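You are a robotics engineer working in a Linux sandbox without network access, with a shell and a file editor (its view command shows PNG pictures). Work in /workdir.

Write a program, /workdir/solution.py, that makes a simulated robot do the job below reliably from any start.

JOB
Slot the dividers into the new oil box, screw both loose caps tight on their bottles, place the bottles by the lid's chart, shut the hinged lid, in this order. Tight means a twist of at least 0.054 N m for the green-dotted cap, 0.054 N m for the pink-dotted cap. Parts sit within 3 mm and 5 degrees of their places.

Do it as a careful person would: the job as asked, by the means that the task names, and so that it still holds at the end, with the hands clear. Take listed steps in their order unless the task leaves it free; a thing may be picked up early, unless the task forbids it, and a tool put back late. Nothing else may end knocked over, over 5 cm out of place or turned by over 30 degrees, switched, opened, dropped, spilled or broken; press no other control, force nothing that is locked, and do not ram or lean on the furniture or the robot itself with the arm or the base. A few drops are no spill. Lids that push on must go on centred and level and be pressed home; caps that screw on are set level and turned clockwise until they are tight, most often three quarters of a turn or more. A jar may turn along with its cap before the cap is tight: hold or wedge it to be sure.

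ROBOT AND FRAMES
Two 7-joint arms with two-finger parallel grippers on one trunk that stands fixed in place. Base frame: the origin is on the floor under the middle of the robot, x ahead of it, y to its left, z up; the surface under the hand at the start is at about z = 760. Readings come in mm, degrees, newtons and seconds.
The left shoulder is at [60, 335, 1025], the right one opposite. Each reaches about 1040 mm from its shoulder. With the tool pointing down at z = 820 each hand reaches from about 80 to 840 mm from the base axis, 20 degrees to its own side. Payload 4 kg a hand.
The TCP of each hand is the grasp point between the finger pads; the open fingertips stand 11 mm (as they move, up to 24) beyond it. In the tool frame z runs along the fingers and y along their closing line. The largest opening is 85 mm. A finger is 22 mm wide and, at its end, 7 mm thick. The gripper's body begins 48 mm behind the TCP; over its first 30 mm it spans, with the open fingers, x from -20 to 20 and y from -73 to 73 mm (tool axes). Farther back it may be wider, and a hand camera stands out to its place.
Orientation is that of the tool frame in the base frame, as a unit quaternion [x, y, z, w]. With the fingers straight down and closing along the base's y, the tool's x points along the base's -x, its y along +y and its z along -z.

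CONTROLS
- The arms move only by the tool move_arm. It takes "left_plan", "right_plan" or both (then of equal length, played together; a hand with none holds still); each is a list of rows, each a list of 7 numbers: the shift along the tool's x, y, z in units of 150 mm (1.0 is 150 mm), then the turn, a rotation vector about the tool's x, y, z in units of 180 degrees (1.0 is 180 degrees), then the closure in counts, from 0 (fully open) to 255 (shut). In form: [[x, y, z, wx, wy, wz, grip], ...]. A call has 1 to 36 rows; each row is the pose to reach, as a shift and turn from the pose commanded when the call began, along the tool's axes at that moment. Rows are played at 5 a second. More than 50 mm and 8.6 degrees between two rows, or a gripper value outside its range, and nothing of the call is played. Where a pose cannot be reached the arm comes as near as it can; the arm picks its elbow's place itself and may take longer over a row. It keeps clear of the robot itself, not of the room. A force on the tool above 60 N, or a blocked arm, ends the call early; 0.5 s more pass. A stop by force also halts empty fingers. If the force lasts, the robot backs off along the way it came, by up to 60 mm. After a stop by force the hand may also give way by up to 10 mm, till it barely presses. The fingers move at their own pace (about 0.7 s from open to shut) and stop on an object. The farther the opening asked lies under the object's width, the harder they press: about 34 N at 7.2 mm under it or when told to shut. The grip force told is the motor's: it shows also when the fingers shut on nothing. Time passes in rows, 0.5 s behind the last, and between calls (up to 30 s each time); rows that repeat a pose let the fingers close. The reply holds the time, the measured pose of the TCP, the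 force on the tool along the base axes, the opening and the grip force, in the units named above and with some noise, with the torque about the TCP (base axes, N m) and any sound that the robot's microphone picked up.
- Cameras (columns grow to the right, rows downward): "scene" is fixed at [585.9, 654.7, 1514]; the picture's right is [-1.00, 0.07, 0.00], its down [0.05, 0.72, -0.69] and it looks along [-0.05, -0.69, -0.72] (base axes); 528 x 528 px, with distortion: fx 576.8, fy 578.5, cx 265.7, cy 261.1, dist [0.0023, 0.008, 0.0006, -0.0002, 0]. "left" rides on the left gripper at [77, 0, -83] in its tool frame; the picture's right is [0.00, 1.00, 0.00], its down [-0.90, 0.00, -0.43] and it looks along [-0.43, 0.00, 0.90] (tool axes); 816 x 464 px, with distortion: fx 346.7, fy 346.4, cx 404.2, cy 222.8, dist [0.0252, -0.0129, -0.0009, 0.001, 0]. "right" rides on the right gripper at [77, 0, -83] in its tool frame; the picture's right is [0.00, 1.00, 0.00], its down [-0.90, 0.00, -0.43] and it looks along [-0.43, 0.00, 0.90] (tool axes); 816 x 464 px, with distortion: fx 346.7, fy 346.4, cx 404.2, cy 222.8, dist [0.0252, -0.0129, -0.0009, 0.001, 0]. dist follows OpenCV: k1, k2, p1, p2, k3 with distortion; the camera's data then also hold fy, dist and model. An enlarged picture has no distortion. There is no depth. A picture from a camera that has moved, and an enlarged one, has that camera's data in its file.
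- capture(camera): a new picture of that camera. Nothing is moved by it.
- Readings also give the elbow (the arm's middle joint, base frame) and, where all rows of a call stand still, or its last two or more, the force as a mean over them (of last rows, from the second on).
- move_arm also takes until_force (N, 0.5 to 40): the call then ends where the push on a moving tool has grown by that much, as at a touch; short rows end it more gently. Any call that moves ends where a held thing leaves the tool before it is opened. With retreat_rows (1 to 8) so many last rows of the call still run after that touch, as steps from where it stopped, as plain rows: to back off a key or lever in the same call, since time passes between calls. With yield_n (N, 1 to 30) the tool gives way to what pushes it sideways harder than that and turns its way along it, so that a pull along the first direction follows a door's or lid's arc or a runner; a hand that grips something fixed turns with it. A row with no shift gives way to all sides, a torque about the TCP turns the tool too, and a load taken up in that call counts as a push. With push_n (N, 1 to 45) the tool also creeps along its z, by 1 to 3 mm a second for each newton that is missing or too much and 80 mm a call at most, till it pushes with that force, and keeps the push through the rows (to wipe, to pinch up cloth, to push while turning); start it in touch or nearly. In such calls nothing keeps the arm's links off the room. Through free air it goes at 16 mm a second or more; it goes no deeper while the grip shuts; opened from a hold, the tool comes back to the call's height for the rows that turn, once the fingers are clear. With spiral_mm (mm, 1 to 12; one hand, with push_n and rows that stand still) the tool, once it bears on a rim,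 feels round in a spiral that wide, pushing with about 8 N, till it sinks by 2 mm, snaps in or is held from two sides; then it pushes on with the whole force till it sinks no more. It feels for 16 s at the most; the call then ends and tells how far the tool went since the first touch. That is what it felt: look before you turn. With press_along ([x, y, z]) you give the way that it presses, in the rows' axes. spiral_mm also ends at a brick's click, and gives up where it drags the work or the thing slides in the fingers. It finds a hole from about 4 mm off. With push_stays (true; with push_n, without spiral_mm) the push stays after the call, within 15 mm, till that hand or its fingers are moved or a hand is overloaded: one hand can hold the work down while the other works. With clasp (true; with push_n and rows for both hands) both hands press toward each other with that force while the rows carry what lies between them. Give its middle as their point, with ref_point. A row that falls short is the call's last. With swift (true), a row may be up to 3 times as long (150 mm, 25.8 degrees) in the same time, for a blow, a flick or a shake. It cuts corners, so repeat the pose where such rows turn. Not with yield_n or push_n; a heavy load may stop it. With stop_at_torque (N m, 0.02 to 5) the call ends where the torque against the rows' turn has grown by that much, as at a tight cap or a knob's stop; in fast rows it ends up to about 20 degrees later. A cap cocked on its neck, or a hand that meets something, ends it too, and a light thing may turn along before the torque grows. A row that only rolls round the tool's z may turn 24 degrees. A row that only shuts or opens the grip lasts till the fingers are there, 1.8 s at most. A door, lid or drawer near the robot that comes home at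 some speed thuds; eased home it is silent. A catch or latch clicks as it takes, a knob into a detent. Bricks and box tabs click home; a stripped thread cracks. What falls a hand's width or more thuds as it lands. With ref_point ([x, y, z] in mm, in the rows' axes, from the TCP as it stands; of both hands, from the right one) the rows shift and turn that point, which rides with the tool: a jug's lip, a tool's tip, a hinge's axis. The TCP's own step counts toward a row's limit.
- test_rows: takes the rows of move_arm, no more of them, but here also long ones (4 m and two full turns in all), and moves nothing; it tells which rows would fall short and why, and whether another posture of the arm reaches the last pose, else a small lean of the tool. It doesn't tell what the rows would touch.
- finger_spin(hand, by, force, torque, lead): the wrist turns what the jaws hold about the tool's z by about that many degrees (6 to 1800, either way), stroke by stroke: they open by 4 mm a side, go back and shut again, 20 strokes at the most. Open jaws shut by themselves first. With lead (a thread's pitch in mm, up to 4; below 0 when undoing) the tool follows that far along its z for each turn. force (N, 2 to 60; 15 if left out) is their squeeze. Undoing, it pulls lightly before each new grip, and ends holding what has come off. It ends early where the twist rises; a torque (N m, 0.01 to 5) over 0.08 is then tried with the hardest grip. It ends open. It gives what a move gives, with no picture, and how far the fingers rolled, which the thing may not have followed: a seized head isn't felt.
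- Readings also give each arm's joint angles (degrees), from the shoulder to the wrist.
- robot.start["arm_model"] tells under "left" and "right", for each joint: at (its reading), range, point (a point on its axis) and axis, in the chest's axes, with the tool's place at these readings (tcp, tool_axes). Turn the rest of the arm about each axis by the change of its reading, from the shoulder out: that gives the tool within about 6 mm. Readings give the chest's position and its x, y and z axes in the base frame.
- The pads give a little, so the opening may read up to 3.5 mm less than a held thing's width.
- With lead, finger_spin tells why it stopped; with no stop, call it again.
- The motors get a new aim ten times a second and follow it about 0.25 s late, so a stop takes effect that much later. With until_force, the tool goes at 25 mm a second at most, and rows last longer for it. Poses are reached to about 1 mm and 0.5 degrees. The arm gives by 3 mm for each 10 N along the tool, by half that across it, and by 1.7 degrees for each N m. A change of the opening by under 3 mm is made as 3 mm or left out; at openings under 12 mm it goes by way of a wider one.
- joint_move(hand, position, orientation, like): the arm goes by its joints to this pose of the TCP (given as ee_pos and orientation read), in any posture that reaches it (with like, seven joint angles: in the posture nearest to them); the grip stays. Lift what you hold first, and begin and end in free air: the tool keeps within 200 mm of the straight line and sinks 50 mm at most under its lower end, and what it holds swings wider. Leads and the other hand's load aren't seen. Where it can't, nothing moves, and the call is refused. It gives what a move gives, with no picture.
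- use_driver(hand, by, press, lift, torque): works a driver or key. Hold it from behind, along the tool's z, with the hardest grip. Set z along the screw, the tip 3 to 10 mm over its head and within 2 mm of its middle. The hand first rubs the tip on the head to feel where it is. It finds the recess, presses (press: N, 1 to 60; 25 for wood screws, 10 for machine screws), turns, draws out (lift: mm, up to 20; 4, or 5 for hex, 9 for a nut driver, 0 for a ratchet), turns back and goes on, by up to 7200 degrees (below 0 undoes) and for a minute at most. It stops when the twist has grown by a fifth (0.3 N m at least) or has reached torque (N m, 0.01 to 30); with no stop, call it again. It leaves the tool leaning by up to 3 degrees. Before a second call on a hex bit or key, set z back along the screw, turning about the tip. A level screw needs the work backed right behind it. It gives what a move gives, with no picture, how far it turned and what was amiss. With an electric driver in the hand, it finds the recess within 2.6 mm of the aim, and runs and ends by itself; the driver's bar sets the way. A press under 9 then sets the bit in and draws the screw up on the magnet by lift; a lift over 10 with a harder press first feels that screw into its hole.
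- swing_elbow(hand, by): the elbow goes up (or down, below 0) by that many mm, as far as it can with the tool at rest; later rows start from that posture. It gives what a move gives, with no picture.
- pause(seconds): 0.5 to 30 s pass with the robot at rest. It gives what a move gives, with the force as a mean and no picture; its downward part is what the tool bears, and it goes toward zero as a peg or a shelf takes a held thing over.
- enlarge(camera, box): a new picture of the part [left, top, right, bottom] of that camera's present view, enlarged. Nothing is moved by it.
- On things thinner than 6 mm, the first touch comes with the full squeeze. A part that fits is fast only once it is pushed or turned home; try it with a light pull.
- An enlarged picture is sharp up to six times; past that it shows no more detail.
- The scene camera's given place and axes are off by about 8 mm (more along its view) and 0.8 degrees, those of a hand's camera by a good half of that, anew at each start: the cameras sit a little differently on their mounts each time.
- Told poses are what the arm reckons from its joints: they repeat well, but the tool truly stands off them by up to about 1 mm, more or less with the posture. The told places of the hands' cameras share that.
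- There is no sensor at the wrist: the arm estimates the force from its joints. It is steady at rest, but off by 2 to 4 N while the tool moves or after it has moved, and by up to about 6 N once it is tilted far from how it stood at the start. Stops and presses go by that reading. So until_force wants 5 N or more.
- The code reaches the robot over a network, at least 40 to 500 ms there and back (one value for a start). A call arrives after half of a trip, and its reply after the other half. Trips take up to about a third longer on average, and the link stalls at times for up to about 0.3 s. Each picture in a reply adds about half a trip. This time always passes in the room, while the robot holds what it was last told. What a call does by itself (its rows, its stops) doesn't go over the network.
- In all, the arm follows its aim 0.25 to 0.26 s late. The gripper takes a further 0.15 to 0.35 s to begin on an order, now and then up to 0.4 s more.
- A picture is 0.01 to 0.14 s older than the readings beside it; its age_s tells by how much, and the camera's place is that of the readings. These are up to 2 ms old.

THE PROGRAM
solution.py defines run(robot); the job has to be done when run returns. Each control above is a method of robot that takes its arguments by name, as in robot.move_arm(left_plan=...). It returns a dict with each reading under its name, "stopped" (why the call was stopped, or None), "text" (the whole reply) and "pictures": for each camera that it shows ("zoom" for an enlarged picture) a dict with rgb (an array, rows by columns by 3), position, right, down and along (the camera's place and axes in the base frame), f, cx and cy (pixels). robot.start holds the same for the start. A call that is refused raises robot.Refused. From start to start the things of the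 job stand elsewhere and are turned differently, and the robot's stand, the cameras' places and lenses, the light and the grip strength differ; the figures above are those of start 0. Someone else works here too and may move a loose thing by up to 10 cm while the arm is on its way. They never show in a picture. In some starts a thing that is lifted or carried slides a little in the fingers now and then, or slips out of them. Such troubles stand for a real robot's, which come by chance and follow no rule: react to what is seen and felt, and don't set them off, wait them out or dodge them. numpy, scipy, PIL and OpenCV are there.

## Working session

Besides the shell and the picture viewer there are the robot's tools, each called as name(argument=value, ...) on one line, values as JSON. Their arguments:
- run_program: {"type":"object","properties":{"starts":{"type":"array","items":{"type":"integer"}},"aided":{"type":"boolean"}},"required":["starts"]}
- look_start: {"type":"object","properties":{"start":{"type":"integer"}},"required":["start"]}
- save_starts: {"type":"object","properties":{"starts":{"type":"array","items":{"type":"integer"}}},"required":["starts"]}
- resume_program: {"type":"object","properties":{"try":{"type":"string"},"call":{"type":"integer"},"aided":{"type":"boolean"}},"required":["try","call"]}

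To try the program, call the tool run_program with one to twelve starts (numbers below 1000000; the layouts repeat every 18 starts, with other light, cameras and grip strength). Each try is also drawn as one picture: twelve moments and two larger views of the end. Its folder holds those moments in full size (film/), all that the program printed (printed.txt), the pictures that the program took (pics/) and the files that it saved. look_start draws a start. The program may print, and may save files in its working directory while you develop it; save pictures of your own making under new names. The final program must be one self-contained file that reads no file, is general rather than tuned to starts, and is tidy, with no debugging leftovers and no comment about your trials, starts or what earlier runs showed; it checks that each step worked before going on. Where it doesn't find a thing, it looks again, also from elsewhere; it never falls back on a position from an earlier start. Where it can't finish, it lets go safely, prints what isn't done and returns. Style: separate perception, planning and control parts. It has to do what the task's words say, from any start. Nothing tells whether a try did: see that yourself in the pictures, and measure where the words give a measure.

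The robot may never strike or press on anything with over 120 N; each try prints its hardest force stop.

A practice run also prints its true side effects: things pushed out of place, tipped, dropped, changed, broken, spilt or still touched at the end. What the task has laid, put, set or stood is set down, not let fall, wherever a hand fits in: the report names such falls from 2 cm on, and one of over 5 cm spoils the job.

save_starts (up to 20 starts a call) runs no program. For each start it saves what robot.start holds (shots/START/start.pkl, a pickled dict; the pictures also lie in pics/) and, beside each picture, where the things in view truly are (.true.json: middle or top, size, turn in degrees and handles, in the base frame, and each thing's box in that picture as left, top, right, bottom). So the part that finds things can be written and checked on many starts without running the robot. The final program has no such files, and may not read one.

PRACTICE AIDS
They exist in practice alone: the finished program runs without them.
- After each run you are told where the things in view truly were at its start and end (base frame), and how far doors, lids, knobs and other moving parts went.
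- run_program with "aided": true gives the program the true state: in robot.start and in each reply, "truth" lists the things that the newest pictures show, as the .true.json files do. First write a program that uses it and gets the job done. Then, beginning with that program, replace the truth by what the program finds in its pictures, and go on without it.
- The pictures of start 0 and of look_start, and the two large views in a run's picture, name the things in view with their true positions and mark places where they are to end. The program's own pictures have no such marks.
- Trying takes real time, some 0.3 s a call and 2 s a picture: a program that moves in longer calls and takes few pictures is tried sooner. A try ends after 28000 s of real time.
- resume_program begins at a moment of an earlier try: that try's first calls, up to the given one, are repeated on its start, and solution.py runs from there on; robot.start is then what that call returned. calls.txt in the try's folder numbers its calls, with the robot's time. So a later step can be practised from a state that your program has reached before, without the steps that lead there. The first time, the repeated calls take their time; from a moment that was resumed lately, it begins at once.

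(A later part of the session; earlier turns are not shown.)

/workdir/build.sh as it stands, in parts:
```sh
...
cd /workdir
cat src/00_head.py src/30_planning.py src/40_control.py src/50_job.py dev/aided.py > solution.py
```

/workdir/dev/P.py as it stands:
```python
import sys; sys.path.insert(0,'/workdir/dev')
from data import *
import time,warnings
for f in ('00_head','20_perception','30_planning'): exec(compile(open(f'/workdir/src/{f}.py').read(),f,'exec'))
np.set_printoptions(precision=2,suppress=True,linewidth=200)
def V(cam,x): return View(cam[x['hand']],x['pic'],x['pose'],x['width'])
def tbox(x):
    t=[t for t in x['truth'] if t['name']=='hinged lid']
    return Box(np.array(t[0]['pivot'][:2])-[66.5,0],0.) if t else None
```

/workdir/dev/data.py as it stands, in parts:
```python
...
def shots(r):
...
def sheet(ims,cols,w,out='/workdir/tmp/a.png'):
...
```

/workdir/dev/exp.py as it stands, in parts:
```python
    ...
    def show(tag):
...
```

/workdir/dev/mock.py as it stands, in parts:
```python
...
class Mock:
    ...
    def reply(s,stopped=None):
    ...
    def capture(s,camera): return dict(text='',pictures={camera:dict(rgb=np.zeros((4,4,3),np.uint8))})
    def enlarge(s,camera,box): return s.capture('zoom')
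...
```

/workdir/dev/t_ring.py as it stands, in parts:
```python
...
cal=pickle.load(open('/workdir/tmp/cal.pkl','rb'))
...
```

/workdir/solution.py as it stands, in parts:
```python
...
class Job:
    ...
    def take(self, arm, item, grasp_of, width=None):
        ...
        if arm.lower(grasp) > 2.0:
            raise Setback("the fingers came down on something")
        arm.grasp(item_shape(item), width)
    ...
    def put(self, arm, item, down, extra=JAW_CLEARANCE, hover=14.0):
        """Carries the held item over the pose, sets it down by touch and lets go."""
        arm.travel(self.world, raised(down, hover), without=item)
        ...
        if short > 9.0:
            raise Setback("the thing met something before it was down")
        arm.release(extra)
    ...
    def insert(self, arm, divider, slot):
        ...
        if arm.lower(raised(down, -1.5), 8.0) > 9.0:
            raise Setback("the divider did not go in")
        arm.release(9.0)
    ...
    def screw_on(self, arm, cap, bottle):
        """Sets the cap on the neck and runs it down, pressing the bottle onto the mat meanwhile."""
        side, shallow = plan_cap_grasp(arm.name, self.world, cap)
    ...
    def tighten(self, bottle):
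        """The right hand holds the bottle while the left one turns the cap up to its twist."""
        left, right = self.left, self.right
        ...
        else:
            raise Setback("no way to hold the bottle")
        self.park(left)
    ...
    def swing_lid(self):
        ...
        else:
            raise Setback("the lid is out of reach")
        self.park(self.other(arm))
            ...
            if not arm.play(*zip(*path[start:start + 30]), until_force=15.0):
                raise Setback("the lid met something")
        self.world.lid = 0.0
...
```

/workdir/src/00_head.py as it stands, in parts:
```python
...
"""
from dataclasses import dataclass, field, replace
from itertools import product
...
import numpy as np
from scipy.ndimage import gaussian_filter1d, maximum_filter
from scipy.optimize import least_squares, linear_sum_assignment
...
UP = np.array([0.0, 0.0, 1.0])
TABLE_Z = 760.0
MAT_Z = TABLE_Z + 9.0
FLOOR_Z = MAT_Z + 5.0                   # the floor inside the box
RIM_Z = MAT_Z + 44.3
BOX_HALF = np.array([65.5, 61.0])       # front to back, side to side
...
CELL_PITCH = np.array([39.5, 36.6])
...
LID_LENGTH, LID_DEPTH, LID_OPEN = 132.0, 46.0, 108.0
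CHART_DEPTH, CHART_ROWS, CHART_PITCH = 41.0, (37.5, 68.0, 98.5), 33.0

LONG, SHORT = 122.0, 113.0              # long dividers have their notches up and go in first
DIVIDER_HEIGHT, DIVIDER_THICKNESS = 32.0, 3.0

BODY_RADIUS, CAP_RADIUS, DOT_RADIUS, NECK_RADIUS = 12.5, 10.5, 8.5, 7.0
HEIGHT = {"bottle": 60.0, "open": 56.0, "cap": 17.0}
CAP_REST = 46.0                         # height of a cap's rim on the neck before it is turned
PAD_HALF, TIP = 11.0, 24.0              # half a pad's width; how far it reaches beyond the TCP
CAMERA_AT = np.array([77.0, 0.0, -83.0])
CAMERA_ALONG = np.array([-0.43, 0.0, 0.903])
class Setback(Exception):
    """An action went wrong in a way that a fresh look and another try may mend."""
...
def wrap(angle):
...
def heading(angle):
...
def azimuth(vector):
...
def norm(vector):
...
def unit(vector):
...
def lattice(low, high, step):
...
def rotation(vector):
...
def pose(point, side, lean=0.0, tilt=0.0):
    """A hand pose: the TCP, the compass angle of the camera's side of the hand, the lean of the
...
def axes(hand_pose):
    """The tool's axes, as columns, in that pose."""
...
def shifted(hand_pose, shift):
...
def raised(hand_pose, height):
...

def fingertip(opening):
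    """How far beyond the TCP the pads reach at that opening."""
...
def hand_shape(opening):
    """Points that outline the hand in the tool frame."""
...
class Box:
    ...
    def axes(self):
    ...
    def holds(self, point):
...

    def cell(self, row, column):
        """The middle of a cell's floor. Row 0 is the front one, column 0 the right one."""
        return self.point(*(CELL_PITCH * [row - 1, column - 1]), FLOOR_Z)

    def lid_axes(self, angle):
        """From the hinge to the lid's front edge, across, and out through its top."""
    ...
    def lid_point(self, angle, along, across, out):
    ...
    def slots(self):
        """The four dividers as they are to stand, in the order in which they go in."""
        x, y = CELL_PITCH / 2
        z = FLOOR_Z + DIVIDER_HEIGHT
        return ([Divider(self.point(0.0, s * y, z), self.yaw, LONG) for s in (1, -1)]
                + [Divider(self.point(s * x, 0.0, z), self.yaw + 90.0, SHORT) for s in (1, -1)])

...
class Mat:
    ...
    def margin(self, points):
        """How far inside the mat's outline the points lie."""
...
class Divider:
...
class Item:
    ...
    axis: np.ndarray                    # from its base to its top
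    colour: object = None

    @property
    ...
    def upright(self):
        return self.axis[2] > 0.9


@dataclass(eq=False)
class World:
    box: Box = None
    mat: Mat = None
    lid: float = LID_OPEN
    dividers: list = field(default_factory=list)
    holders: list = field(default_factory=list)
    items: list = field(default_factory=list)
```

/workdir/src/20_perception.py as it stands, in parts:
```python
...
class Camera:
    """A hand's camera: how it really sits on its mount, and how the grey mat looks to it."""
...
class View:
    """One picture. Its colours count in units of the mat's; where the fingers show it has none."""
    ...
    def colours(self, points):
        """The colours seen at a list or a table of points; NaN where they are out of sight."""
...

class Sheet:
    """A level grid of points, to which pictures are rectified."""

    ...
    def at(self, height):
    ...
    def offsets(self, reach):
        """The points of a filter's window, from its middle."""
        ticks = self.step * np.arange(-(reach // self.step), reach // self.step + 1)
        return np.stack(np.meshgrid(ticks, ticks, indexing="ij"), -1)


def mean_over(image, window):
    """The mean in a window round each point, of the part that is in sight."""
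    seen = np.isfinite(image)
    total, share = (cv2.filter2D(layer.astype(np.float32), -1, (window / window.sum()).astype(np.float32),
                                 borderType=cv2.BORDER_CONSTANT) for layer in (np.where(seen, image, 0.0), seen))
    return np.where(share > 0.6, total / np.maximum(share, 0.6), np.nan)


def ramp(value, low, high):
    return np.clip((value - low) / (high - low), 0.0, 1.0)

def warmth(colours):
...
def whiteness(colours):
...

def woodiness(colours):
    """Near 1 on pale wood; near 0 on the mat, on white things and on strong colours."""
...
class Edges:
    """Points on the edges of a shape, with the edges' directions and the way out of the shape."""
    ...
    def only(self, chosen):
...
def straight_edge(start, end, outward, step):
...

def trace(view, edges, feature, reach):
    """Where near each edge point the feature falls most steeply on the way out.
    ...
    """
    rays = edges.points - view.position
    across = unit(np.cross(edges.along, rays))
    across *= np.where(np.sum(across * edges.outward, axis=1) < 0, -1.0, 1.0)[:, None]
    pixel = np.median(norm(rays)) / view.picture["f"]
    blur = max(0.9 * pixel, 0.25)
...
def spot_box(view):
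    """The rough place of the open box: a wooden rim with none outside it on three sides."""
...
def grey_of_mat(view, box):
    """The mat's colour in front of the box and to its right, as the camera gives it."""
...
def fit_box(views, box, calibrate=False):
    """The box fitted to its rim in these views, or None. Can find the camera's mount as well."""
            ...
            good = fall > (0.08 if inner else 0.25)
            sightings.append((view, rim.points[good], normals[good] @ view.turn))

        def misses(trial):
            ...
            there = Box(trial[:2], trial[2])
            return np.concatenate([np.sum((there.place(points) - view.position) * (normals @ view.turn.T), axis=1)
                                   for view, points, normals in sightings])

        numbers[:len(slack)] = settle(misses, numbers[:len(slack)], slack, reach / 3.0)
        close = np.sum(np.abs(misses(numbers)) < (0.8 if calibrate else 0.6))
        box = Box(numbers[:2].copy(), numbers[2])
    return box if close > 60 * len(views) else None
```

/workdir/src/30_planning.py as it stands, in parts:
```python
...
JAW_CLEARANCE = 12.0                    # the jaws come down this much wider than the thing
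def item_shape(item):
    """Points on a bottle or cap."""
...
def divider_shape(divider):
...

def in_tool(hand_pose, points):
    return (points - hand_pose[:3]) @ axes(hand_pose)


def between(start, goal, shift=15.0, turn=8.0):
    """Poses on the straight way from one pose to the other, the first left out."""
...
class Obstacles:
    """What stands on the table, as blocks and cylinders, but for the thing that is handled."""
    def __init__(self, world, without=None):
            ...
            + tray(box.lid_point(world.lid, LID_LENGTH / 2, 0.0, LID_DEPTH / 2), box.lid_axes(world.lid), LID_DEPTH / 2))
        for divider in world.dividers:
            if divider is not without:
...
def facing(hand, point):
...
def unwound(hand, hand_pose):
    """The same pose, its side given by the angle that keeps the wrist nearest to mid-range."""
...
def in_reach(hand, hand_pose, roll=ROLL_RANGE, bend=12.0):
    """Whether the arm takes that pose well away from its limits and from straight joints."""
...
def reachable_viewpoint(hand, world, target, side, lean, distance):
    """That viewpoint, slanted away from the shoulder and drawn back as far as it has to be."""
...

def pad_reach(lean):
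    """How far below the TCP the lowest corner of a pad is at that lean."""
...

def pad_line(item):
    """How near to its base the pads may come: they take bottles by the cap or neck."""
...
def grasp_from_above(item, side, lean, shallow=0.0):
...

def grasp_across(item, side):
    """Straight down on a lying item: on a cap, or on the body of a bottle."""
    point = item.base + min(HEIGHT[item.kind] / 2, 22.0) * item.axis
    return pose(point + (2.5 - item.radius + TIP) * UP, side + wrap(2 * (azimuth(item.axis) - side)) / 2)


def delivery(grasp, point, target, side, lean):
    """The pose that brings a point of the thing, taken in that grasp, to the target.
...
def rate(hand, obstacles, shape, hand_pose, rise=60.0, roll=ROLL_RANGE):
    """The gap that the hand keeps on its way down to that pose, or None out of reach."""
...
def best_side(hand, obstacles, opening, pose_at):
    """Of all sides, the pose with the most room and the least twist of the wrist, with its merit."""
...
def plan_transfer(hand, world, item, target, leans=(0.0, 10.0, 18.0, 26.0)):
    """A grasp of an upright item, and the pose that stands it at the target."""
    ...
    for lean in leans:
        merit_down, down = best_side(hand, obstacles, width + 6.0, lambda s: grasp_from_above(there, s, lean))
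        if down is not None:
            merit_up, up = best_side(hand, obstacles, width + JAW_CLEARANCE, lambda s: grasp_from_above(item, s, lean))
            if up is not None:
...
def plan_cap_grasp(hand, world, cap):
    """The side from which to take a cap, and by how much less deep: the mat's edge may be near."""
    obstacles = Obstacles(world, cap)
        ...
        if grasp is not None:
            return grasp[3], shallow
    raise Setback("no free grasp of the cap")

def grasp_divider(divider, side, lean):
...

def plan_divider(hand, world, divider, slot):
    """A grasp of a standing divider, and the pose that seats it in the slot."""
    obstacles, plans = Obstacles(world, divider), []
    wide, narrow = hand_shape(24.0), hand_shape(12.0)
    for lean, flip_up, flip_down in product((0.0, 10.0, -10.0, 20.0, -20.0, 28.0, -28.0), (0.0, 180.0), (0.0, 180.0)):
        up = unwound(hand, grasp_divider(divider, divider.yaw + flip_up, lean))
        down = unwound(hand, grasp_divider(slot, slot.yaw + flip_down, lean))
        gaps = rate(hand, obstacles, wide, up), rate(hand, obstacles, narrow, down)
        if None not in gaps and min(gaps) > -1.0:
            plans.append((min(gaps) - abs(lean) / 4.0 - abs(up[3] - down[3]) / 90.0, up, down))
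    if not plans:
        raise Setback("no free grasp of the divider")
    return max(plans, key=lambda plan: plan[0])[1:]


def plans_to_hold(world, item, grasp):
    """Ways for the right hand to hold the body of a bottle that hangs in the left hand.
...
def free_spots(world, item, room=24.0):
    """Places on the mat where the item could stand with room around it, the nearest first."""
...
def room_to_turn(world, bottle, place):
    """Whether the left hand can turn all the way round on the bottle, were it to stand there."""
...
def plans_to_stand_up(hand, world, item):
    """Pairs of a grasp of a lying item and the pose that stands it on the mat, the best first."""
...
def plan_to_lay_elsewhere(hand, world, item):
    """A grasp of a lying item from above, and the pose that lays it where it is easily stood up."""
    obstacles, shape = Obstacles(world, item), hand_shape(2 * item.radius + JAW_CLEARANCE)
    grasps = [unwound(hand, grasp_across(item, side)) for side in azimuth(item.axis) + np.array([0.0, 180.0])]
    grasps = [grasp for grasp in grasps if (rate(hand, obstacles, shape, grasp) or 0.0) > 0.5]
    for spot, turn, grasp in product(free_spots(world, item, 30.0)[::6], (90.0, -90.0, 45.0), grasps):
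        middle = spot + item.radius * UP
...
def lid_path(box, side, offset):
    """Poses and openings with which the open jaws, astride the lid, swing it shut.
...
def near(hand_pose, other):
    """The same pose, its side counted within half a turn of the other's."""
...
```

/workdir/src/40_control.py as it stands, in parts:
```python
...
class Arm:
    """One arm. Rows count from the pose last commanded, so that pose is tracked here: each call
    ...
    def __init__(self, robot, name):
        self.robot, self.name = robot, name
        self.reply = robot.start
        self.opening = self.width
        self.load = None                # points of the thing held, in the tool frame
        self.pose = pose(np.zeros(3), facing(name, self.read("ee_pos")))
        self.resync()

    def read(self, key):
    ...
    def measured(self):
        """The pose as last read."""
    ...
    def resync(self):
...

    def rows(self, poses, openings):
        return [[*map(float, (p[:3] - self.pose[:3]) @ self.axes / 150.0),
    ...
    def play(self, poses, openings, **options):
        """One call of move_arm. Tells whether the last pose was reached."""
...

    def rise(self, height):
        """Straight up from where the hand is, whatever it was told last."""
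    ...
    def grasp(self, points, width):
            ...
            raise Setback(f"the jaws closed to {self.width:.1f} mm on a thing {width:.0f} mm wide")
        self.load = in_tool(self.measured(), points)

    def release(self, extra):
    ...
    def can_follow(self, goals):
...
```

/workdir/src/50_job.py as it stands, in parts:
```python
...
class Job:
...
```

```bash
cd /workdir/dev; cat > t_v.py <<'EOF'
from t_ring import *
ims=[]
for r in ['015_start0','015_start100','014_start22','015_start9']:
    s=shots(r); cam={'left':Camera(),'right':Camera()}
    for h in cam: cam[h].mount,cam[h].grey=cal[r][h]
    xs=[x for x in s if x['tag']=='survey'][:2]; vs=[V(cam,x) for x in xs]; b=tbox(xs[0])
    sh=Sheet(b.centre+[-220,0],b.centre+[160,400],.5)
    for v in vs: ims.append(np.nan_to_num(v.colours(sh.at(829))*110).clip(0,255)[::-1,::-1])
    print(r,cam['left'].mount,cam['left'].grey,b.centre,xs[0]['pose'].round(),xs[1]['pose'].round())
sheet(ims,4,480)
EOF
python t_v.py
```

```text
015_start0 [-0.71  0.47  7.49  0.12  0.1  -0.31] [104.87 113.85 117.06] [589.5 -20. ] [ 553.   44. 1060.  -10.   12.   -0.] [ 554.  233. 1061.  -10.   12.   -0.]
015_start100 [ 1.    1.87 -0.64  0.52  0.5  -0.33] [90.38 92.41 93.07] [539.5 -20. ] [ 505.   44. 1060.  -10.   12.    0.] [ 504.  234. 1061.  -10.   12.   -0.]
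014_start22 [-0.55  1.15  4.17 -0.12 -0.09 -0.82] [104.22 111.47 109.45] [539.5  79. ] [ 504.  142. 1060.  -10.   12.    0.] [ 504.  333. 1060.  -10.   12.   -0.]
015_start9 [-8.75  1.93 12.81 -0.09 -0.16 -0.51] [108.93 124.43 132.76] [490.5 131. ] [ 455.  194. 1061.  -10.   12.    0.] [ 455.  385. 1061.  -10.   12.    0.]
```

View /workdir/tmp/a.png

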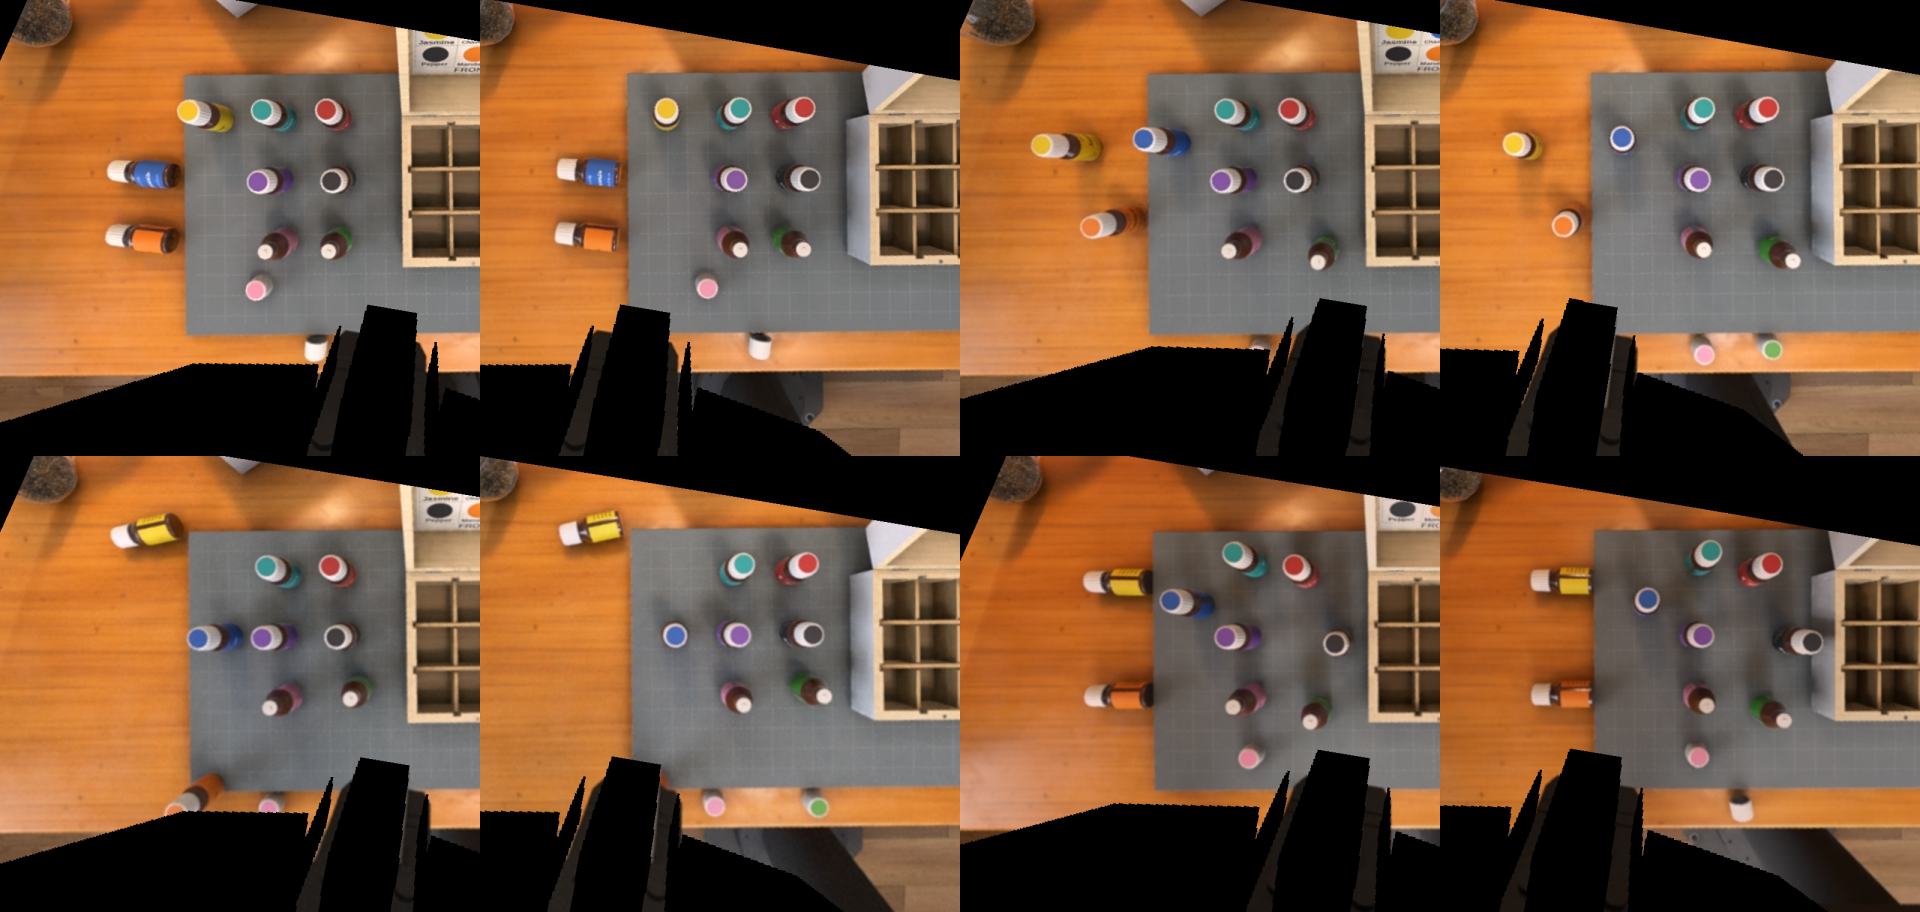

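```bash
cd /workdir; python - <<'EOF'
s=open('src/20_perception.py').read()
s=s.replace('''class Sheet:
    """A level grid''','''class Mosaic:
    """Several pictures from one place, the sharpest first."""

    def __init__(self, views):
        self.views, self.position = views, views[0].position

    def colours(self, points):
        seen = self.views[0].colours(points)
        for view in self.views[1:]:
            seen = np.where(np.isnan(seen), view.colours(points), seen)
        return seen


class Sheet:
    """A level grid''')
s=s.replace('''        return np.stack(np.meshgrid(ticks, ticks, indexing="ij"), -1)

''','''        return np.stack(np.meshgrid(ticks, ticks, indexing="ij"), -1)

    def ring(self, inner, outer):
        radius = norm(self.offsets(outer))
        return ((inner <= radius) & (radius <= outer)).astype(np.uint8)

    def patches(self, mask):
        """The rectangle round each patch of the mask: middle, length, width and direction."""
        for outline in cv2.findContours(mask.astype(np.uint8), cv2.RETR_EXTERNAL, cv2.CHAIN_APPROX_SIMPLE)[0]:
            middle, sides, angle = cv2.minAreaRect(self.xy[outline[:, 0, 1], outline[:, 0, 0]].astype(np.float32))
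            yield np.array(middle), max(sides), min(sides), angle + 90.0 * (sides[1] > sides[0])

''')
s=s.replace('''def woodiness(colours):''','''def saturation(colours):
    return np.ptp(colours, axis=-1) / (colours.max(axis=-1) + 0.05)


def paleness(colours):
    """Like whiteness, but lower on light colours such as pink."""
    return np.maximum(whiteness(colours) - 0.5 * np.ptp(colours, axis=-1), 0.0)


def amber(colours):
    """Near 1 on the dark brown glass of the bottles."""
    red, green, _ = np.moveaxis(colours + 0.03, -1, 0)
    return ramp(red / green, 1.2, 1.5) * ramp(-red, -1.3, -0.9)


def tint(colour):
    """A colour as a point that moves little when the light gets brighter or dimmer."""
    level = colour.mean() + 0.15
    return np.r_[colour / level, 0.35 * np.log(level)]


def woodiness(colours):''')
s=s.replace('''def trace(view, edges, feature, reach):''','''def round_edge(middle, first, second, radius, angles):
    outward = np.cos(angles)[:, None] * first + np.sin(angles)[:, None] * second
    return Edges(middle + radius * outward, np.cross(np.cross(first, second), outward), outward)


def across_sight(edges, eye):
    """For each edge point, the way out of the shape as it is seen from there."""
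    across = unit(np.cross(edges.along, edges.points - eye))
    return across * np.where(np.sum(across * edges.outward, axis=1) < 0, -1.0, 1.0)[:, None]


def best_match(views, shapes, outline, feature, reach, step):
    """Of the shapes, each shifted by up to `reach`, the one whose outline stands out the most.

    Gives that shape, its shift, and by how much the feature falls across its outline on average.
    """
    shifts, scores = lattice((-reach, -reach, 0.0), (reach, reach, 0.0), step), []
    for shape in shapes:
        falls = []
        for view in views:
            edges = outline(shape, view.position)
            across, points = across_sight(edges, view.position), edges.points + shifts[:, None]
            for gap in (max(step, 0.4), max(step, 0.4) + 0.8):
                inside, outside = (feature(view.colours(points + s * gap * across)) for s in (-1.0, 1.0))
                falls.append(np.clip(inside - outside, -0.3, 0.8))
        falls = np.hstack(falls)
        scores.append(np.nansum(falls, axis=1) / np.maximum(np.isfinite(falls).sum(axis=1), 0.4 * falls.shape[1]))
    shape, shift = np.unravel_index(np.argmax(scores), np.shape(scores))
    return shapes[shape], shifts[shift], scores[shape][shift]


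def trace(view, edges, feature, reach):''')
s=s.replace('''    rays = edges.points - view.position
    across = unit(np.cross(edges.along, rays))
    across *= np.where(np.sum(across * edges.outward, axis=1) < 0, -1.0, 1.0)[:, None]
''','''    rays, across = edges.points - view.position, across_sight(edges, view.position)
''')
s+='''

def find_mat(views, box):
    """The grey mat that the box stands on, or None."""
    sheet = Sheet(box.centre - 450.0, box.centre + 450.0, 2.0)
    seen = np.array([view.colours(sheet.at(MAT_Z)) for view in views])
    grey = np.any((saturation(seen) < 0.17) & (np.abs(whiteness(seen) - 0.9) < 0.4), axis=0)
    grey &= ~np.any((warmth(seen) > 0.9) & (woodiness(seen) < 0.2) & (saturation(seen) > 0.7), axis=0)
    grey = cv2.morphologyEx(grey.astype(np.uint8), cv2.MORPH_OPEN, sheet.ring(0.0, 10.0))
    for middle, length, width, yaw in sorted(sheet.patches(grey), key=lambda patch: -patch[1] * patch[2]):
        mat = Mat(middle, np.array([length, width]) / 2 + 1.0, yaw)
        if mat.margin(box.point(0.0, 0.0, MAT_Z)) > BOX_HALF.min():
            return mat
    return None


def read_chart(view, box):
    """The colours of the chart's nine dots, by row and column of the box, or None."""
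    turns = np.linspace(0.0, 2 * np.pi, 12, endpoint=False)
    places = list(product(CHART_ROWS, CHART_PITCH * np.array([-1.0, 0.0, 1.0])))

    def dots(angle, radius):
        return [round_edge(box.lid_point(angle, *place, CHART_DEPTH), *box.lid_axes(angle).T[:2], radius, turns)
                for place in places]

    angle, shift, contrast = best_match(
        [view], LID_OPEN + np.arange(-8.0, 8.5), lambda a, _: sum(dots(a, CHART_DOT)[1:], dots(a, CHART_DOT)[0]),
        lambda colours: -paleness(colours), 4.0, 1.0)
    colours = np.array([np.median(view.colours(dot.points + shift), axis=0) for dot in dots(angle, 0.55 * CHART_DOT)])
    return colours if contrast > 0.25 and np.isfinite(colours).all() else None


# ---- the dividers ----------------------------------------------------------------------

def divider_outline(divider, eye):
    """The edges of a standing divider against the mat; its holder hides the middle part."""
    frame, half = rotation(divider.yaw * UP), np.array([divider.length, DIVIDER_THICKNESS, DIVIDER_HEIGHT]) / 2
    middle, edges = divider.top - half[2] * UP, []
    local = (eye - middle) @ frame
    for axis, *signs in product(range(3), (-1.0, 1.0), (-1.0, 1.0)):
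        corner, along = np.insert(signs, axis, 0.0), np.eye(3)[axis] * (half[axis] - 0.8)
        if np.sum(corner * local > half) == 1:
            edges.append(straight_edge(*(middle + frame @ (corner * half + s * along) for s in (-1.0, 1.0)),
                                       frame @ corner, (3.0, 0.3, 2.0)[axis]))
    edges = sum(edges[1:], edges[0])
    return edges.only(np.abs((edges.points - middle) @ frame[:, 0]) > HOLDER_LENGTH / 2 + 5.0)


def fit_divider(views, guesses, reach):
    """The standing divider that fits the pictures best near one of the guesses, or None."""
    for spread, step in ((np.arange(-4.0, 4.1, 2.0), 1.0), (np.arange(-1.5, 1.6, 0.5), 0.3)):
        divider, shift, contrast = best_match(
            views, [replace(guess, yaw=guess.yaw + turn) for guess in guesses for turn in spread],
            divider_outline, woodiness, reach, step)
        guesses, reach = [replace(divider, top=divider.top + shift)], 1.5
    return guesses[0] if contrast > 0.5 else None


def find_dividers(views, world):
    """The dividers that stand on the mat, and all the places where a holder may be."""
    box, dividers, holders = world.box, [], []
    sheet = Sheet(world.mat.centre - world.mat.half.max(), world.mat.centre + world.mat.half.max(), 1.0)
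    points = sheet.at(MAT_Z + 12.0)
    wood = np.array([woodiness(view.colours(points)) for view in views])
    wood = ((np.nanmin(np.nan_to_num(wood, nan=1.0), axis=0) > 0.5) & np.isfinite(wood).any(axis=0)
            & (world.mat.margin(points) > 4.0) & (np.abs(box.local(points)[..., 1]) > BOX_HALF[1] + 30.0))
    for middle, length, width, yaw in sheet.patches(cv2.morphologyEx(wood.astype(np.uint8), cv2.MORPH_CLOSE, sheet.ring(0.0, 3.0))):
        if length > 0.75 * HOLDER_LENGTH:
            top = np.r_[middle, MAT_Z + DIVIDER_HEIGHT]
            divider = fit_divider(views, [Divider(top, yaw, size) for size in (LONG, SHORT)], 9.0)
            holders.append(Divider(top, yaw, HOLDER_LENGTH))
            dividers += [divider] * (divider is not None)
    return dividers, holders


def tip_offset(view, tip, along):
    """How much farther along a held divider its lower corner is than thought, or None."""
    across = np.cross(UP, along)
    found, fall, normals = trace(view, straight_edge(tip - 0.6 * across, tip + 0.6 * across, along, 0.3), woodiness, 6.0)
    if fall.min() < 0.4:
        return None
    return float(np.median(normals @ (view.position - tip) / (normals @ along)))


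# ---- bottles and caps ------------------------------------------------------------------

def ground_at(world, point):
    if world.box.holds(point):
        return FLOOR_Z
    return MAT_Z if world.mat.margin(point) > -6.0 else TABLE_Z


def item_scores(view, sheet, height, kind):
    """For each point, how well it passes for the top of such an item at that height.

    A cap shows a white ring round a dot, an open bottle a white disc in dark glass, and a
    lying cap or bottle a white patch with nothing white around it.
    """
    image = paleness(view.colours(sheet.at(height)))
    known, near_by = np.nan_to_num(image), np.ones((3, 3), np.uint8)
    if kind == "lying":
        return cv2.erode(cv2.dilate(known, near_by), sheet.ring(0.0, 6.5)) - np.fmax(mean_over(image, sheet.ring(16.0, 18.0)), 0.6)
    if kind == "open":
        return (cv2.erode(cv2.dilate(known, near_by), sheet.ring(0.0, 5.5))
                - cv2.dilate(cv2.erode(known, near_by), sheet.ring(9.0, 10.0)).clip(0.6))
    return cv2.erode(cv2.dilate(known, near_by), sheet.ring(9.0, 10.0)) - np.fmax(mean_over(image, sheet.ring(0.0, 7.0)), 0.6)


def top_outline(item, _):
    """The edge of the dot on a cap, or of the dropper in an open bottle."""
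    edge = round_edge(item.base + HEIGHT[item.kind] * max(item.axis[2], 0.0) * UP, *np.eye(3)[:2],
                      DROPPER_RADIUS if item.kind == "open" else DOT_RADIUS, np.linspace(0.0, 2 * np.pi, 32, endpoint=False))
    return edge if item.kind == "open" else replace(edge, outward=-edge.outward)


def lying_outline(item, eye):
    """The edges of the white side of a lying item's cap."""
    ends = item.top - HEIGHT["cap"] * item.axis, item.top
    side = unit(np.cross(item.axis, eye - item.top))
    arcs = [round_edge(end, np.cross(side, item.axis), side, CAP_RADIUS, np.linspace(-0.8, 0.8, 8)) for end in ends]
    edges = [replace(arc, outward=np.tile(s * item.axis, (8, 1))) for arc, s in zip(arcs, (-1.0, 1.0))]
    edges += [straight_edge(ends[0] + s * CAP_RADIUS * side + 1.5 * item.axis, ends[1] + s * CAP_RADIUS * side - 1.5 * item.axis,
                            s * side, 1.5) for s in (-1.0, 1.0)]
    return sum(edges[1:], edges[0])


def lying_item(kind, cap_middle, yaw):
    return Item(kind, cap_middle - (HEIGHT[kind] - HEIGHT["cap"] / 2) * heading(yaw), heading(yaw))


def fit_item(views, item, reach, swing=9.0):
    """The item fitted to the pictures near where it was, or None."""
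    for step in (1.0, 0.25):
        if item.lying:
            middle = item.top - HEIGHT["cap"] / 2 * item.axis
            shapes = [lying_item(item.kind, middle, azimuth(item.axis) + turn) for turn in np.arange(-swing, swing + 0.1, 6.0 * step)]
        else:
            shapes = [item]
        shape, shift, contrast = best_match(views, shapes, lying_outline if item.lying else top_outline, paleness, reach, step)
        item, reach, swing = replace(item, base=shape.base + shift, axis=shape.axis), 1.25, 6.0
    return item if contrast > 0.3 else None


def disc_colour(view, middle, axis):
    first, second = np.linalg.svd(axis[None])[2][1:]
    rings = [round_edge(middle, first, second, radius, np.arange(8) * np.pi / 4).points for radius in (2.5, 5.0)]
    return np.median(view.colours(np.vstack(rings)), axis=0)


def label_colour(views, bottle):
    """The colour of the label, from the view that shows the most of it."""
    for view in sorted(views, key=lambda view: unit(view.position - bottle.base)[2]):
        points = np.array([bottle.base + BODY_RADIUS * heading(azimuth(view.position - bottle.base) + turn) + height * UP
                           for turn, height in product(np.arange(-45.0, 46.0, 15.0), np.arange(12.0, 27.0, 3.0))])
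        colour = np.median(view.colours(points), axis=0)
        if np.isfinite(colour).all():
            return colour
    return None


def read_standing(views, kind, base):
    """The upright item, or overturned cap, that these views agree on, or None."""
    item = fit_item(views, Item(kind, base, UP), 3.0)
    if item is None:
        return None
    if kind == "open":
        item.colour = label_colour(views, item)
        return None if item.colour is None else item
    colours = np.array([disc_colour(view, item.top, UP) for view in views])
    item.colour = np.median(colours, axis=0)
    if not max(norm(tint(colour) - tint(item.colour)) for colour in colours) < 0.25:
        return None
    if kind == "cap" and saturation(item.colour) < 0.22:
        return Item(kind, item.top, -UP)
    return item


def read_lying(views, point):
    """The lying item whose cap is over that point of the ground, or None."""
    turns = np.arange(0.0, 360.0, 10.0)
    around = np.array([[point + 20.0 * UP + out * heading(turn) for out in (12.0, 14.0, 16.0)] for turn in turns])
    glass = gaussian_filter1d(np.mean([np.nan_to_num(amber(view.colours(around))) for view in views], axis=(0, 2)), 2.0, mode="wrap")
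    if glass.max() > 0.45:
        return fit_item(views, lying_item("bottle", point + BODY_RADIUS * UP, turns[glass.argmax()] + 180.0), 4.0, 24.0)
    cap = fit_item(views, lying_item("cap", point + CAP_RADIUS * UP, 0.0), 4.0, 90.0)
    if cap is None:
        return None
    slant, sign, view = max(((s * unit(view.position - cap.middle) @ cap.axis, s, view) for view in views for s in (1.0, -1.0)),
                            key=lambda option: option[0])
    if slant < 0.2:
        return None
    dotted = saturation(disc_colour(view, cap.middle + sign * HEIGHT["cap"] / 2 * cap.axis, cap.axis)) > 0.28
    return lying_item("cap", cap.middle, azimuth(cap.axis * sign) + 180.0 * (not dotted))


def find_items(views, world):
    """All bottles and caps on or around the mat that at least two of the views show."""
    box, mat, spots = world.box, world.mat, []
    sheet = Sheet(box.centre + [-260.0, -180.0], box.centre + [200.0, 470.0], 1.0)
    for kind, ground in product(("bottle", "open", "cap", "lying"), (TABLE_Z, MAT_Z, FLOOR_Z)):
        if ground == FLOOR_Z and kind != "bottle":
            continue
        scores = np.array([maximum_filter(np.nan_to_num(item_scores(view, sheet, ground + HEIGHT.get(kind, 20.0), kind)), 4)
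                           for view in views])
        agreed = gaussian_filter(np.sort(scores, axis=0)[-2], 1.0)
        for index in zip(*np.nonzero((agreed > 0.2) & (agreed == maximum_filter(agreed, 15)))):
            point = np.r_[sheet.xy[index], ground]
            if ground_at(world, point) == ground and mat.margin(point) > -190.0:
                showing = [view for view, score in zip(views, scores) if score[index] > 0.15]
                spots.append((agreed[index] - 5.0 * (kind == "lying"), kind, point, showing))
    items = []
    for _, kind, point, showing in sorted(spots, key=lambda spot: -spot[0]):
        if len(showing) > 1 and all(norm((other.top - point)[:2]) > 19.0 for other in items):
            item = read_lying(showing, point) if kind == "lying" else read_standing(showing, kind, point)
            items += [item] * (item is not None)
    return items


def name_items(items, chart):
    """Gives each item whose colour shows the number of its dot on the chart."""
    def match(things, numbers):
        things = [thing for thing in things if thing.colour is not None]
        costs = np.array([[norm(tint(thing.colour) - tint(chart[number])) for number in numbers] for thing in things])
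        for k, choice in zip(*linear_sum_assignment(costs.reshape(len(things), len(numbers)))):
            things[k].number = numbers[choice]

    match([item for item in items if item.kind != "cap"], range(len(chart)))
    match([item for item in items if item.kind == "cap"], [item.number for item in items if item.kind == "open"])
'''
open('src/20_perception.py','w').write(s)
s=open('src/00_head.py').read()
s=s.replace("import gaussian_filter1d,","import gaussian_filter, gaussian_filter1d,")
s=s.replace("CHART_DEPTH, CHART_ROWS, CHART_PITCH = 41.0, (37.5, 68.0, 98.5), 33.0","CHART_DEPTH, CHART_ROWS, CHART_PITCH, CHART_DOT = 41.0, (37.5, 68.0, 98.5), 33.0, 10.5")
s=s.replace("DIVIDER_HEIGHT, DIVIDER_THICKNESS = 32.0, 3.0","DIVIDER_HEIGHT, DIVIDER_THICKNESS, HOLDER_LENGTH = 32.0, 3.0, 80.0")
s=s.replace("BODY_RADIUS, CAP_RADIUS, DOT_RADIUS, NECK_RADIUS = 12.5, 10.5, 8.5, 7.0","BODY_RADIUS, NECK_RADIUS, DROPPER_RADIUS, CAP_RADIUS, DOT_RADIUS = 12.5, 7.0, 6.7, 10.5, 8.5")
s=s.replace("    colour: object = None\n","    colour: np.ndarray = None\n    number: int = None                  # of its dot on the chart, row by row from the front right\n")
s=s.replace('''        return self.axis[2] > 0.9
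''','''        return self.axis[2] > 0.9

    @property
    def lying(self):
        return abs(self.axis[2]) < 0.5
''')
open('src/00_head.py','w').write(s)
s=open('src/40_control.py').read()
s=s.replace('''        self.reply = robot.start
''','''        self.reply, self.camera = robot.start, Camera()
''')
s=s.replace('''    def rows(self, poses, openings):''','''    def look(self, target=None, half=None):
        """A picture from the hand's camera; with a target, enlarged to that far on either side."""
        hand_pose = self.measured()
        if target is None:
            picture = self.robot.capture(camera=self.name)["pictures"][self.name]
        else:
            box = zoom_box(self.robot.start["pictures"][self.name], hand_pose, target, half)
            picture = self.robot.enlarge(camera=self.name, box=box)["pictures"]["zoom"]
        return View(self.camera, picture, hand_pose, self.width)

    def rows(self, poses, openings):''')
open('src/40_control.py','w').write(s)
s=open('src/20_perception.py').read()
s=s.replace('''class Mosaic:''','''def zoom_box(sample, hand_pose, target, half):
    """The part of a hand camera's picture, like the sample, that shows the target."""
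    size, ray = np.array(sample["rgb"].shape[1::-1]), in_tool(hand_pose, target) - CAMERA_AT
    right, down = np.array([0.0, 1.0, 0.0]), np.cross(CAMERA_ALONG, [0.0, 1.0, 0.0])
    scale = sample["f"] / (ray @ CAMERA_ALONG)
    reach = size * np.clip(scale * half / size[0], 1.0 / 12.0, 0.5)
    middle = np.clip([sample["cx"] + scale * ray @ right, sample["cy"] + scale * ray @ down], reach, size - reach)
    return [int(edge) for edge in np.r_[middle - reach, middle + reach]]


class Mosaic:''')
open('src/20_perception.py','w').write(s)
s=open('src/30_planning.py').read()
t='''def in_tool(hand_pose, points):
    return (points - hand_pose[:3]) @ axes(hand_pose)


'''
s=s.replace(t,''); open('src/30_planning.py','w').write(s)
s=open('src/00_head.py').read()
s=s.replace("def fingertip(opening):",t+"def fingertip(opening):"); open('src/00_head.py','w').write(s)
EOF
python -c "
import numpy as np
print(np.cross([-0.43,0,.903],[0,1,0]))
import pickle; s=pickle.load(open('shots/0/start.pkl','rb')); print(s['pictures'].keys(), s['pictures']['left'].keys())"
```

```text
[-0.903  0.    -0.43 ]
dict_keys(['scene', 'right', 'left']) dict_keys(['position', 'right', 'down', 'along', 'f', 'cx', 'cy', 'fy', 'dist', 'model', 'age_s', 'rgb'])
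```

```bash
cd /workdir; python - <<'EOF'
s=open('src/20_perception.py').read()
a=s.index('def label_colour'); b=s.index('def read_standing')
s=s[:a]+'''def label_colour(views, bottle):
    """The colour of the label, from the view that shows the most of it."""
    for view in sorted(views, key=lambda view: abs(unit(view.position - bottle.base) @ bottle.axis)):
        side = unit(np.cross(bottle.axis, view.position - bottle.base))
        arc = round_edge(bottle.base, np.cross(side, bottle.axis), side, BODY_RADIUS, np.linspace(-0.8, 0.8, 7)).points
        colour = np.median(view.colours(np.vstack([arc + h * bottle.axis for h in range(12, 27, 3)])), axis=0)
        if np.isfinite(colour).all():
            return colour
    return None


'''+s[b:]
s=s.replace('''        return fit_item(views, lying_item("bottle", point + BODY_RADIUS * UP, turns[glass.argmax()] + 180.0), 4.0, 24.0)
''','''        bottle = fit_item(views, lying_item("bottle", point + BODY_RADIUS * UP, turns[glass.argmax()] + 180.0), 4.0, 24.0)
        return bottle and replace(bottle, colour=label_colour(views, bottle))
''')
a=s.index('def tip_offset'); b=s.index('# ---- bottles and caps')
s=s[:a]+'''def end_offset(view, top, along, length):
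    """How much farther along than thought a held divider is, told by its end over the mat; or None."""
    end = top + length / 2 * along
    corner = end - (DIVIDER_HEIGHT - 2.0 if (view.position - end) @ along > 0 else 2.0) * UP
    across = np.cross(UP, along)
    _, fall, normals = trace(view, straight_edge(corner - 0.6 * across, corner + 0.6 * across, along, 0.3), woodiness, 6.0)
    if np.median(fall) < 0.4:
        return None
    return float(np.median(normals @ (view.position - corner) / (normals @ along)))


'''+s[b:]
s=s.replace('''            sightings.append((view, rim.points[good], normals[good] @ view.turn))
''','''            sightings.append((view, rim.only(good), normals[good] @ view.turn))
''')
s=s.replace('''            return np.concatenate([np.sum((there.place(points) - view.position) * (normals @ view.turn.T), axis=1)
                                   for view, points, normals in sightings])
''','''            return np.concatenate([np.sum((there.place(rim.points) - view.position) * (normals @ view.turn.T), axis=1)
                                   for view, rim, normals in sightings])
''')
s=s.replace('''        close = np.sum(np.abs(misses(numbers)) < (0.8 if calibrate else 0.6))
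        box = Box(numbers[:2].copy(), numbers[2])
    return box if close > 60 * len(views) else None
''','''        box = Box(numbers[:2].copy(), numbers[2])
    close = np.abs(misses(numbers)) < 0.8
    support = np.abs(np.vstack([rim.outward for _, rim, _ in sightings])[close, :2]).sum(axis=0)
    return box if np.all(support > 25 * len(views)) else None


def locate_box(view, guess):
    """The box where it was, or else wherever it now stands in the picture; or None."""
    box = fit_box([view], guess)
    if box is None:
        guess = spot_box(view)
        box = guess and fit_box([view], guess)
    return box
''')
open('src/20_perception.py','w').write(s)

s=open('src/30_planning.py').read()
s=s.replace('''def pad_reach(lean):''','''def calibration_views(hand, world):
    """Poses that show the box from all round, near and far, and in different parts of the picture."""
    middle, way = world.box.point(0.0, 0.0, RIM_Z), 1.0 if hand == "right" else -1.0
    for turn, lean, distance, aside in ((140, 0, 270, 90), (140, 0, 270, -90), (50, 15, 200, 0), (-40, 15, 330, 60),
                                        (-130, 0, 220, -70), (-130, 0, 220, 70)):
        side = facing(hand, middle) + way * turn
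        view = reachable_viewpoint(hand, world, middle + aside * heading(side + 90.0), side, lean, distance)
        if view is not None:
            yield view


def survey_view(hand, world, eye, target, side):
    """A pose with the camera near `eye` that has the target in the clear part of the picture."""
    sight = unit(target - eye) @ rotation(side * UP)
    lean, tilt = np.degrees(np.arctan2(sight[0], -sight[2])) + 14.0, np.degrees(np.arcsin(sight[1])) / 2
    for drop, slant, turn in product((0.0, 50.0, 100.0), (0.0, 8.0, -8.0), (0.0, 20.0, -20.0)):
        attitude = pose(np.zeros(3), side + turn, lean + slant, tilt)
        view = unwound(hand, shifted(attitude, eye - drop * UP - axes(attitude) @ CAMERA_AT))
        if in_reach(hand, view):
            return view
    return None


def pad_reach(lean):''')
s=s.replace('''def grasp_across(item, side):
    """Straight down on a lying item: on a cap, or on the body of a bottle."""
    point = item.base + min(HEIGHT[item.kind] / 2, 22.0) * item.axis
    return pose(point + (2.5 - item.radius + TIP) * UP, side + wrap(2 * (azimuth(item.axis) - side)) / 2)
''','''def grasp_across(item, turn, aside):
    """Straight down on a lying item: on a cap, or on the body of a bottle."""
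    point = item.base + (min(HEIGHT[item.kind] / 2, 22.0) + aside) * item.axis
    return pose(point + (2.5 - item.radius + TIP) * UP, azimuth(item.axis) + turn)


def moved_with(grasp, before, after):
    """The same grasp of an item that is not quite where it was."""
    turn = wrap(azimuth(after.axis) - azimuth(before.axis)) if before.lying else 0.0
    return pose(after.middle + rotation(turn * UP) @ (grasp[:3] - before.middle), grasp[3] + turn, *grasp[4:])
''')
s=s.replace('''    grasps = [unwound(hand, grasp_across(item, side)) for side in azimuth(item.axis) + np.array([0.0, 180.0])]
''','''    grasps = [unwound(hand, grasp_across(item, turn, aside)) for aside, turn in product((0.0, 6.0, -6.0), (0.0, 180.0))]
''')
s=s.replace('''(rate(hand, obstacles, shape, grasp) or 0.0) > 0.5]
''','''(rate(hand, obstacles, shape, grasp) or 0.0) > 0.5][:2]
''')
s=s.replace('''    """The side from which to take a cap, and by how much less deep: the mat's edge may be near."""''','''    """A grasp of an upright cap; a shallow one where the mat's edge is in the way."""''')
s=s.replace("            return grasp[3], shallow\n","            return grasp\n")
s=s.replace('''            merit_up, up = best_side(hand, obstacles, width + JAW_CLEARANCE, lambda s: grasp_from_above(item, s, lean))''','''            merit_up, up = best_side(hand, obstacles, width + jaw_clearance(world, item), lambda s: grasp_from_above(item, s, lean))''')
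s=s.replace('''best_side(hand, obstacles, width + 6.0, lambda s''','''best_side(hand, obstacles, width + jaw_clearance(world, there), lambda s''')
s=s.replace('''def pad_line(item):''','''def jaw_clearance(world, item):
    return JAW_CLEARANCE / 2 if world.box.holds(item.base) else JAW_CLEARANCE


def pad_line(item):''')
a=s.index('def plan_divider'); b=s.index('def plans_to_hold')
s=s[:a]+'''def plan_divider(hand, world, divider, slot):
    """A grasp of a standing divider that will do for the slot too, the camera at its outer end."""
    obstacles, plans = Obstacles(world, divider), []
    wide, narrow = hand_shape(24.0), hand_shape(12.0)
    for lean, flip in product((0.0, 10.0, -10.0, 20.0, -20.0, 28.0, -28.0), (0.0, 180.0)):
        up = unwound(hand, grasp_divider(divider, divider.yaw + flip, lean))
        down = unwound(hand, grasp_divider(slot, slot.yaw, lean))
        gaps = rate(hand, obstacles, wide, up), rate(hand, obstacles, narrow, down, roll=166.0)
        if None not in gaps and min(gaps) > -1.0:
            plans.append((min(gaps) - abs(lean) / 4.0 - abs(up[3] - down[3]) / 90.0, up))
    if not plans:
        raise Setback("no free grasp of the divider")
    return max(plans, key=lambda plan: plan[0])[1]


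'''+s[b:]
open('src/30_planning.py','w').write(s)

s=open('src/00_head.py').read()
s=s.replace('''        """The four dividers as they are to stand, in the order in which they go in."""''','''        """The four dividers as they are to stand, in their order; each points to the front or right."""''')
s=s.replace("z), self.yaw, LONG)","z), self.yaw + 180.0, LONG)").replace("z), self.yaw + 90.0, SHORT)","z), self.yaw - 90.0, SHORT)")
s=s.replace('''    def cell(self, row, column):
        """The middle of a cell's floor. Row 0 is the front one, column 0 the right one."""
        return self.point(*(CELL_PITCH * [row - 1, column - 1]), FLOOR_Z)''','''    def cell(self, number):
        """The middle of a cell's floor; they are numbered row by row from the front right."""
        return self.point(*(CELL_PITCH * [number // 3 - 1, number % 3 - 1]), FLOOR_Z)''')
s=s.replace("# of its dot on the chart, row by row from the front right","# of its dot on the chart, and so of its cell")
s=s.replace('''    dividers: list = field(default_factory=list)
''','''    seated: int = 0                     # how many of the box's slots are filled
    dividers: list = field(default_factory=list)
''')
open('src/00_head.py','w').write(s)
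s=open('src/30_planning.py').read()
s=s.replace("for divider in world.dividers:","for divider in world.dividers + box.slots()[:world.seated]:")
open('src/30_planning.py','w').write(s)
s=open('src/40_control.py').read()
s=s.replace('''        self.load = None                # points of the thing held, in the tool frame
''','''        self.load = None                # points of the thing held, in the tool frame
        self.origin = None              # the pose in which it was grasped
''')
s=s.replace('''        self.load = in_tool(self.measured(), points)
''','''        self.origin = self.measured()
        self.load = in_tool(self.origin, points)
''')
s=s.replace('''    def rise(self, height):''','''    def feel_height(self, point, side, lean, force):
        """Presses with shut fingers on the point. Tells how far above it they met something."""
        touch = pose(point + pad_reach(lean) * UP - 18.0 * np.sin(np.radians(lean)) * heading(side), side, lean)
        self.move([raised(touch, 14.0)], 0.0)
        height = self.lower(raised(touch, -7.0), force, 3.0) - 7.0
        touched = self.reply["stopped"]
        self.rise(30.0)
        return height if touched else -np.inf

    def rise(self, height):''')
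open('src/40_control.py','w').write(s)
EOF
cat > src/50_job.py <<'EOF'


# ======================================================================================
# The job
# ======================================================================================

PARK = {"left": pose((500.0, 460.0, 1050.0), 0.0), "right": pose((500.0, -460.0, 1050.0), 0.0)}
OVERVIEWS = ((500.0, -40.0, 1120.0), (590.0, -80.0, 1060.0), (420.0, -40.0, 1120.0), (500.0, -260.0, 1120.0))
TIGHT_TWIST = 0.10                      # N m; well above the 0.054 N m that count as tight
THREAD_PITCH = 3.3
STROKE = 310.0                          # as far as the wrist turns a cap in one go
HOVER = 45.0                            # height above a grasp from which the last look is taken
PLACED_WITHIN = 2.2
SETBACKS_PER_STEP = 8


class Job:
    def __init__(self, robot):
        self.robot = robot
        self.left, self.right = Arm(robot, "left"), Arm(robot, "right")
        self.world = World()
        self.chart = None
        self.loose = set()              # the numbers of the bottles whose caps are not tight yet

    # ---- looking -------------------------------------------------------------------

    def find_box(self, arm):
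        for point in OVERVIEWS:
            arm.move([unwound(arm.name, pose(point, 180.0))], 0.0)
            view = arm.look()
            box = spot_box(view)
            if box is not None:
                self.world.box, self.world.mat = box, Mat(box.centre, np.full(2, 500.0), 0.0)
                return view
        raise Setback("the box is not in sight")

    def calibrate(self, arm):
        """Finds how the hand's camera really sits, from the box as it shows in several poses."""
        world, views = self.world, []
        for view_pose in calibration_views(arm.name, world):
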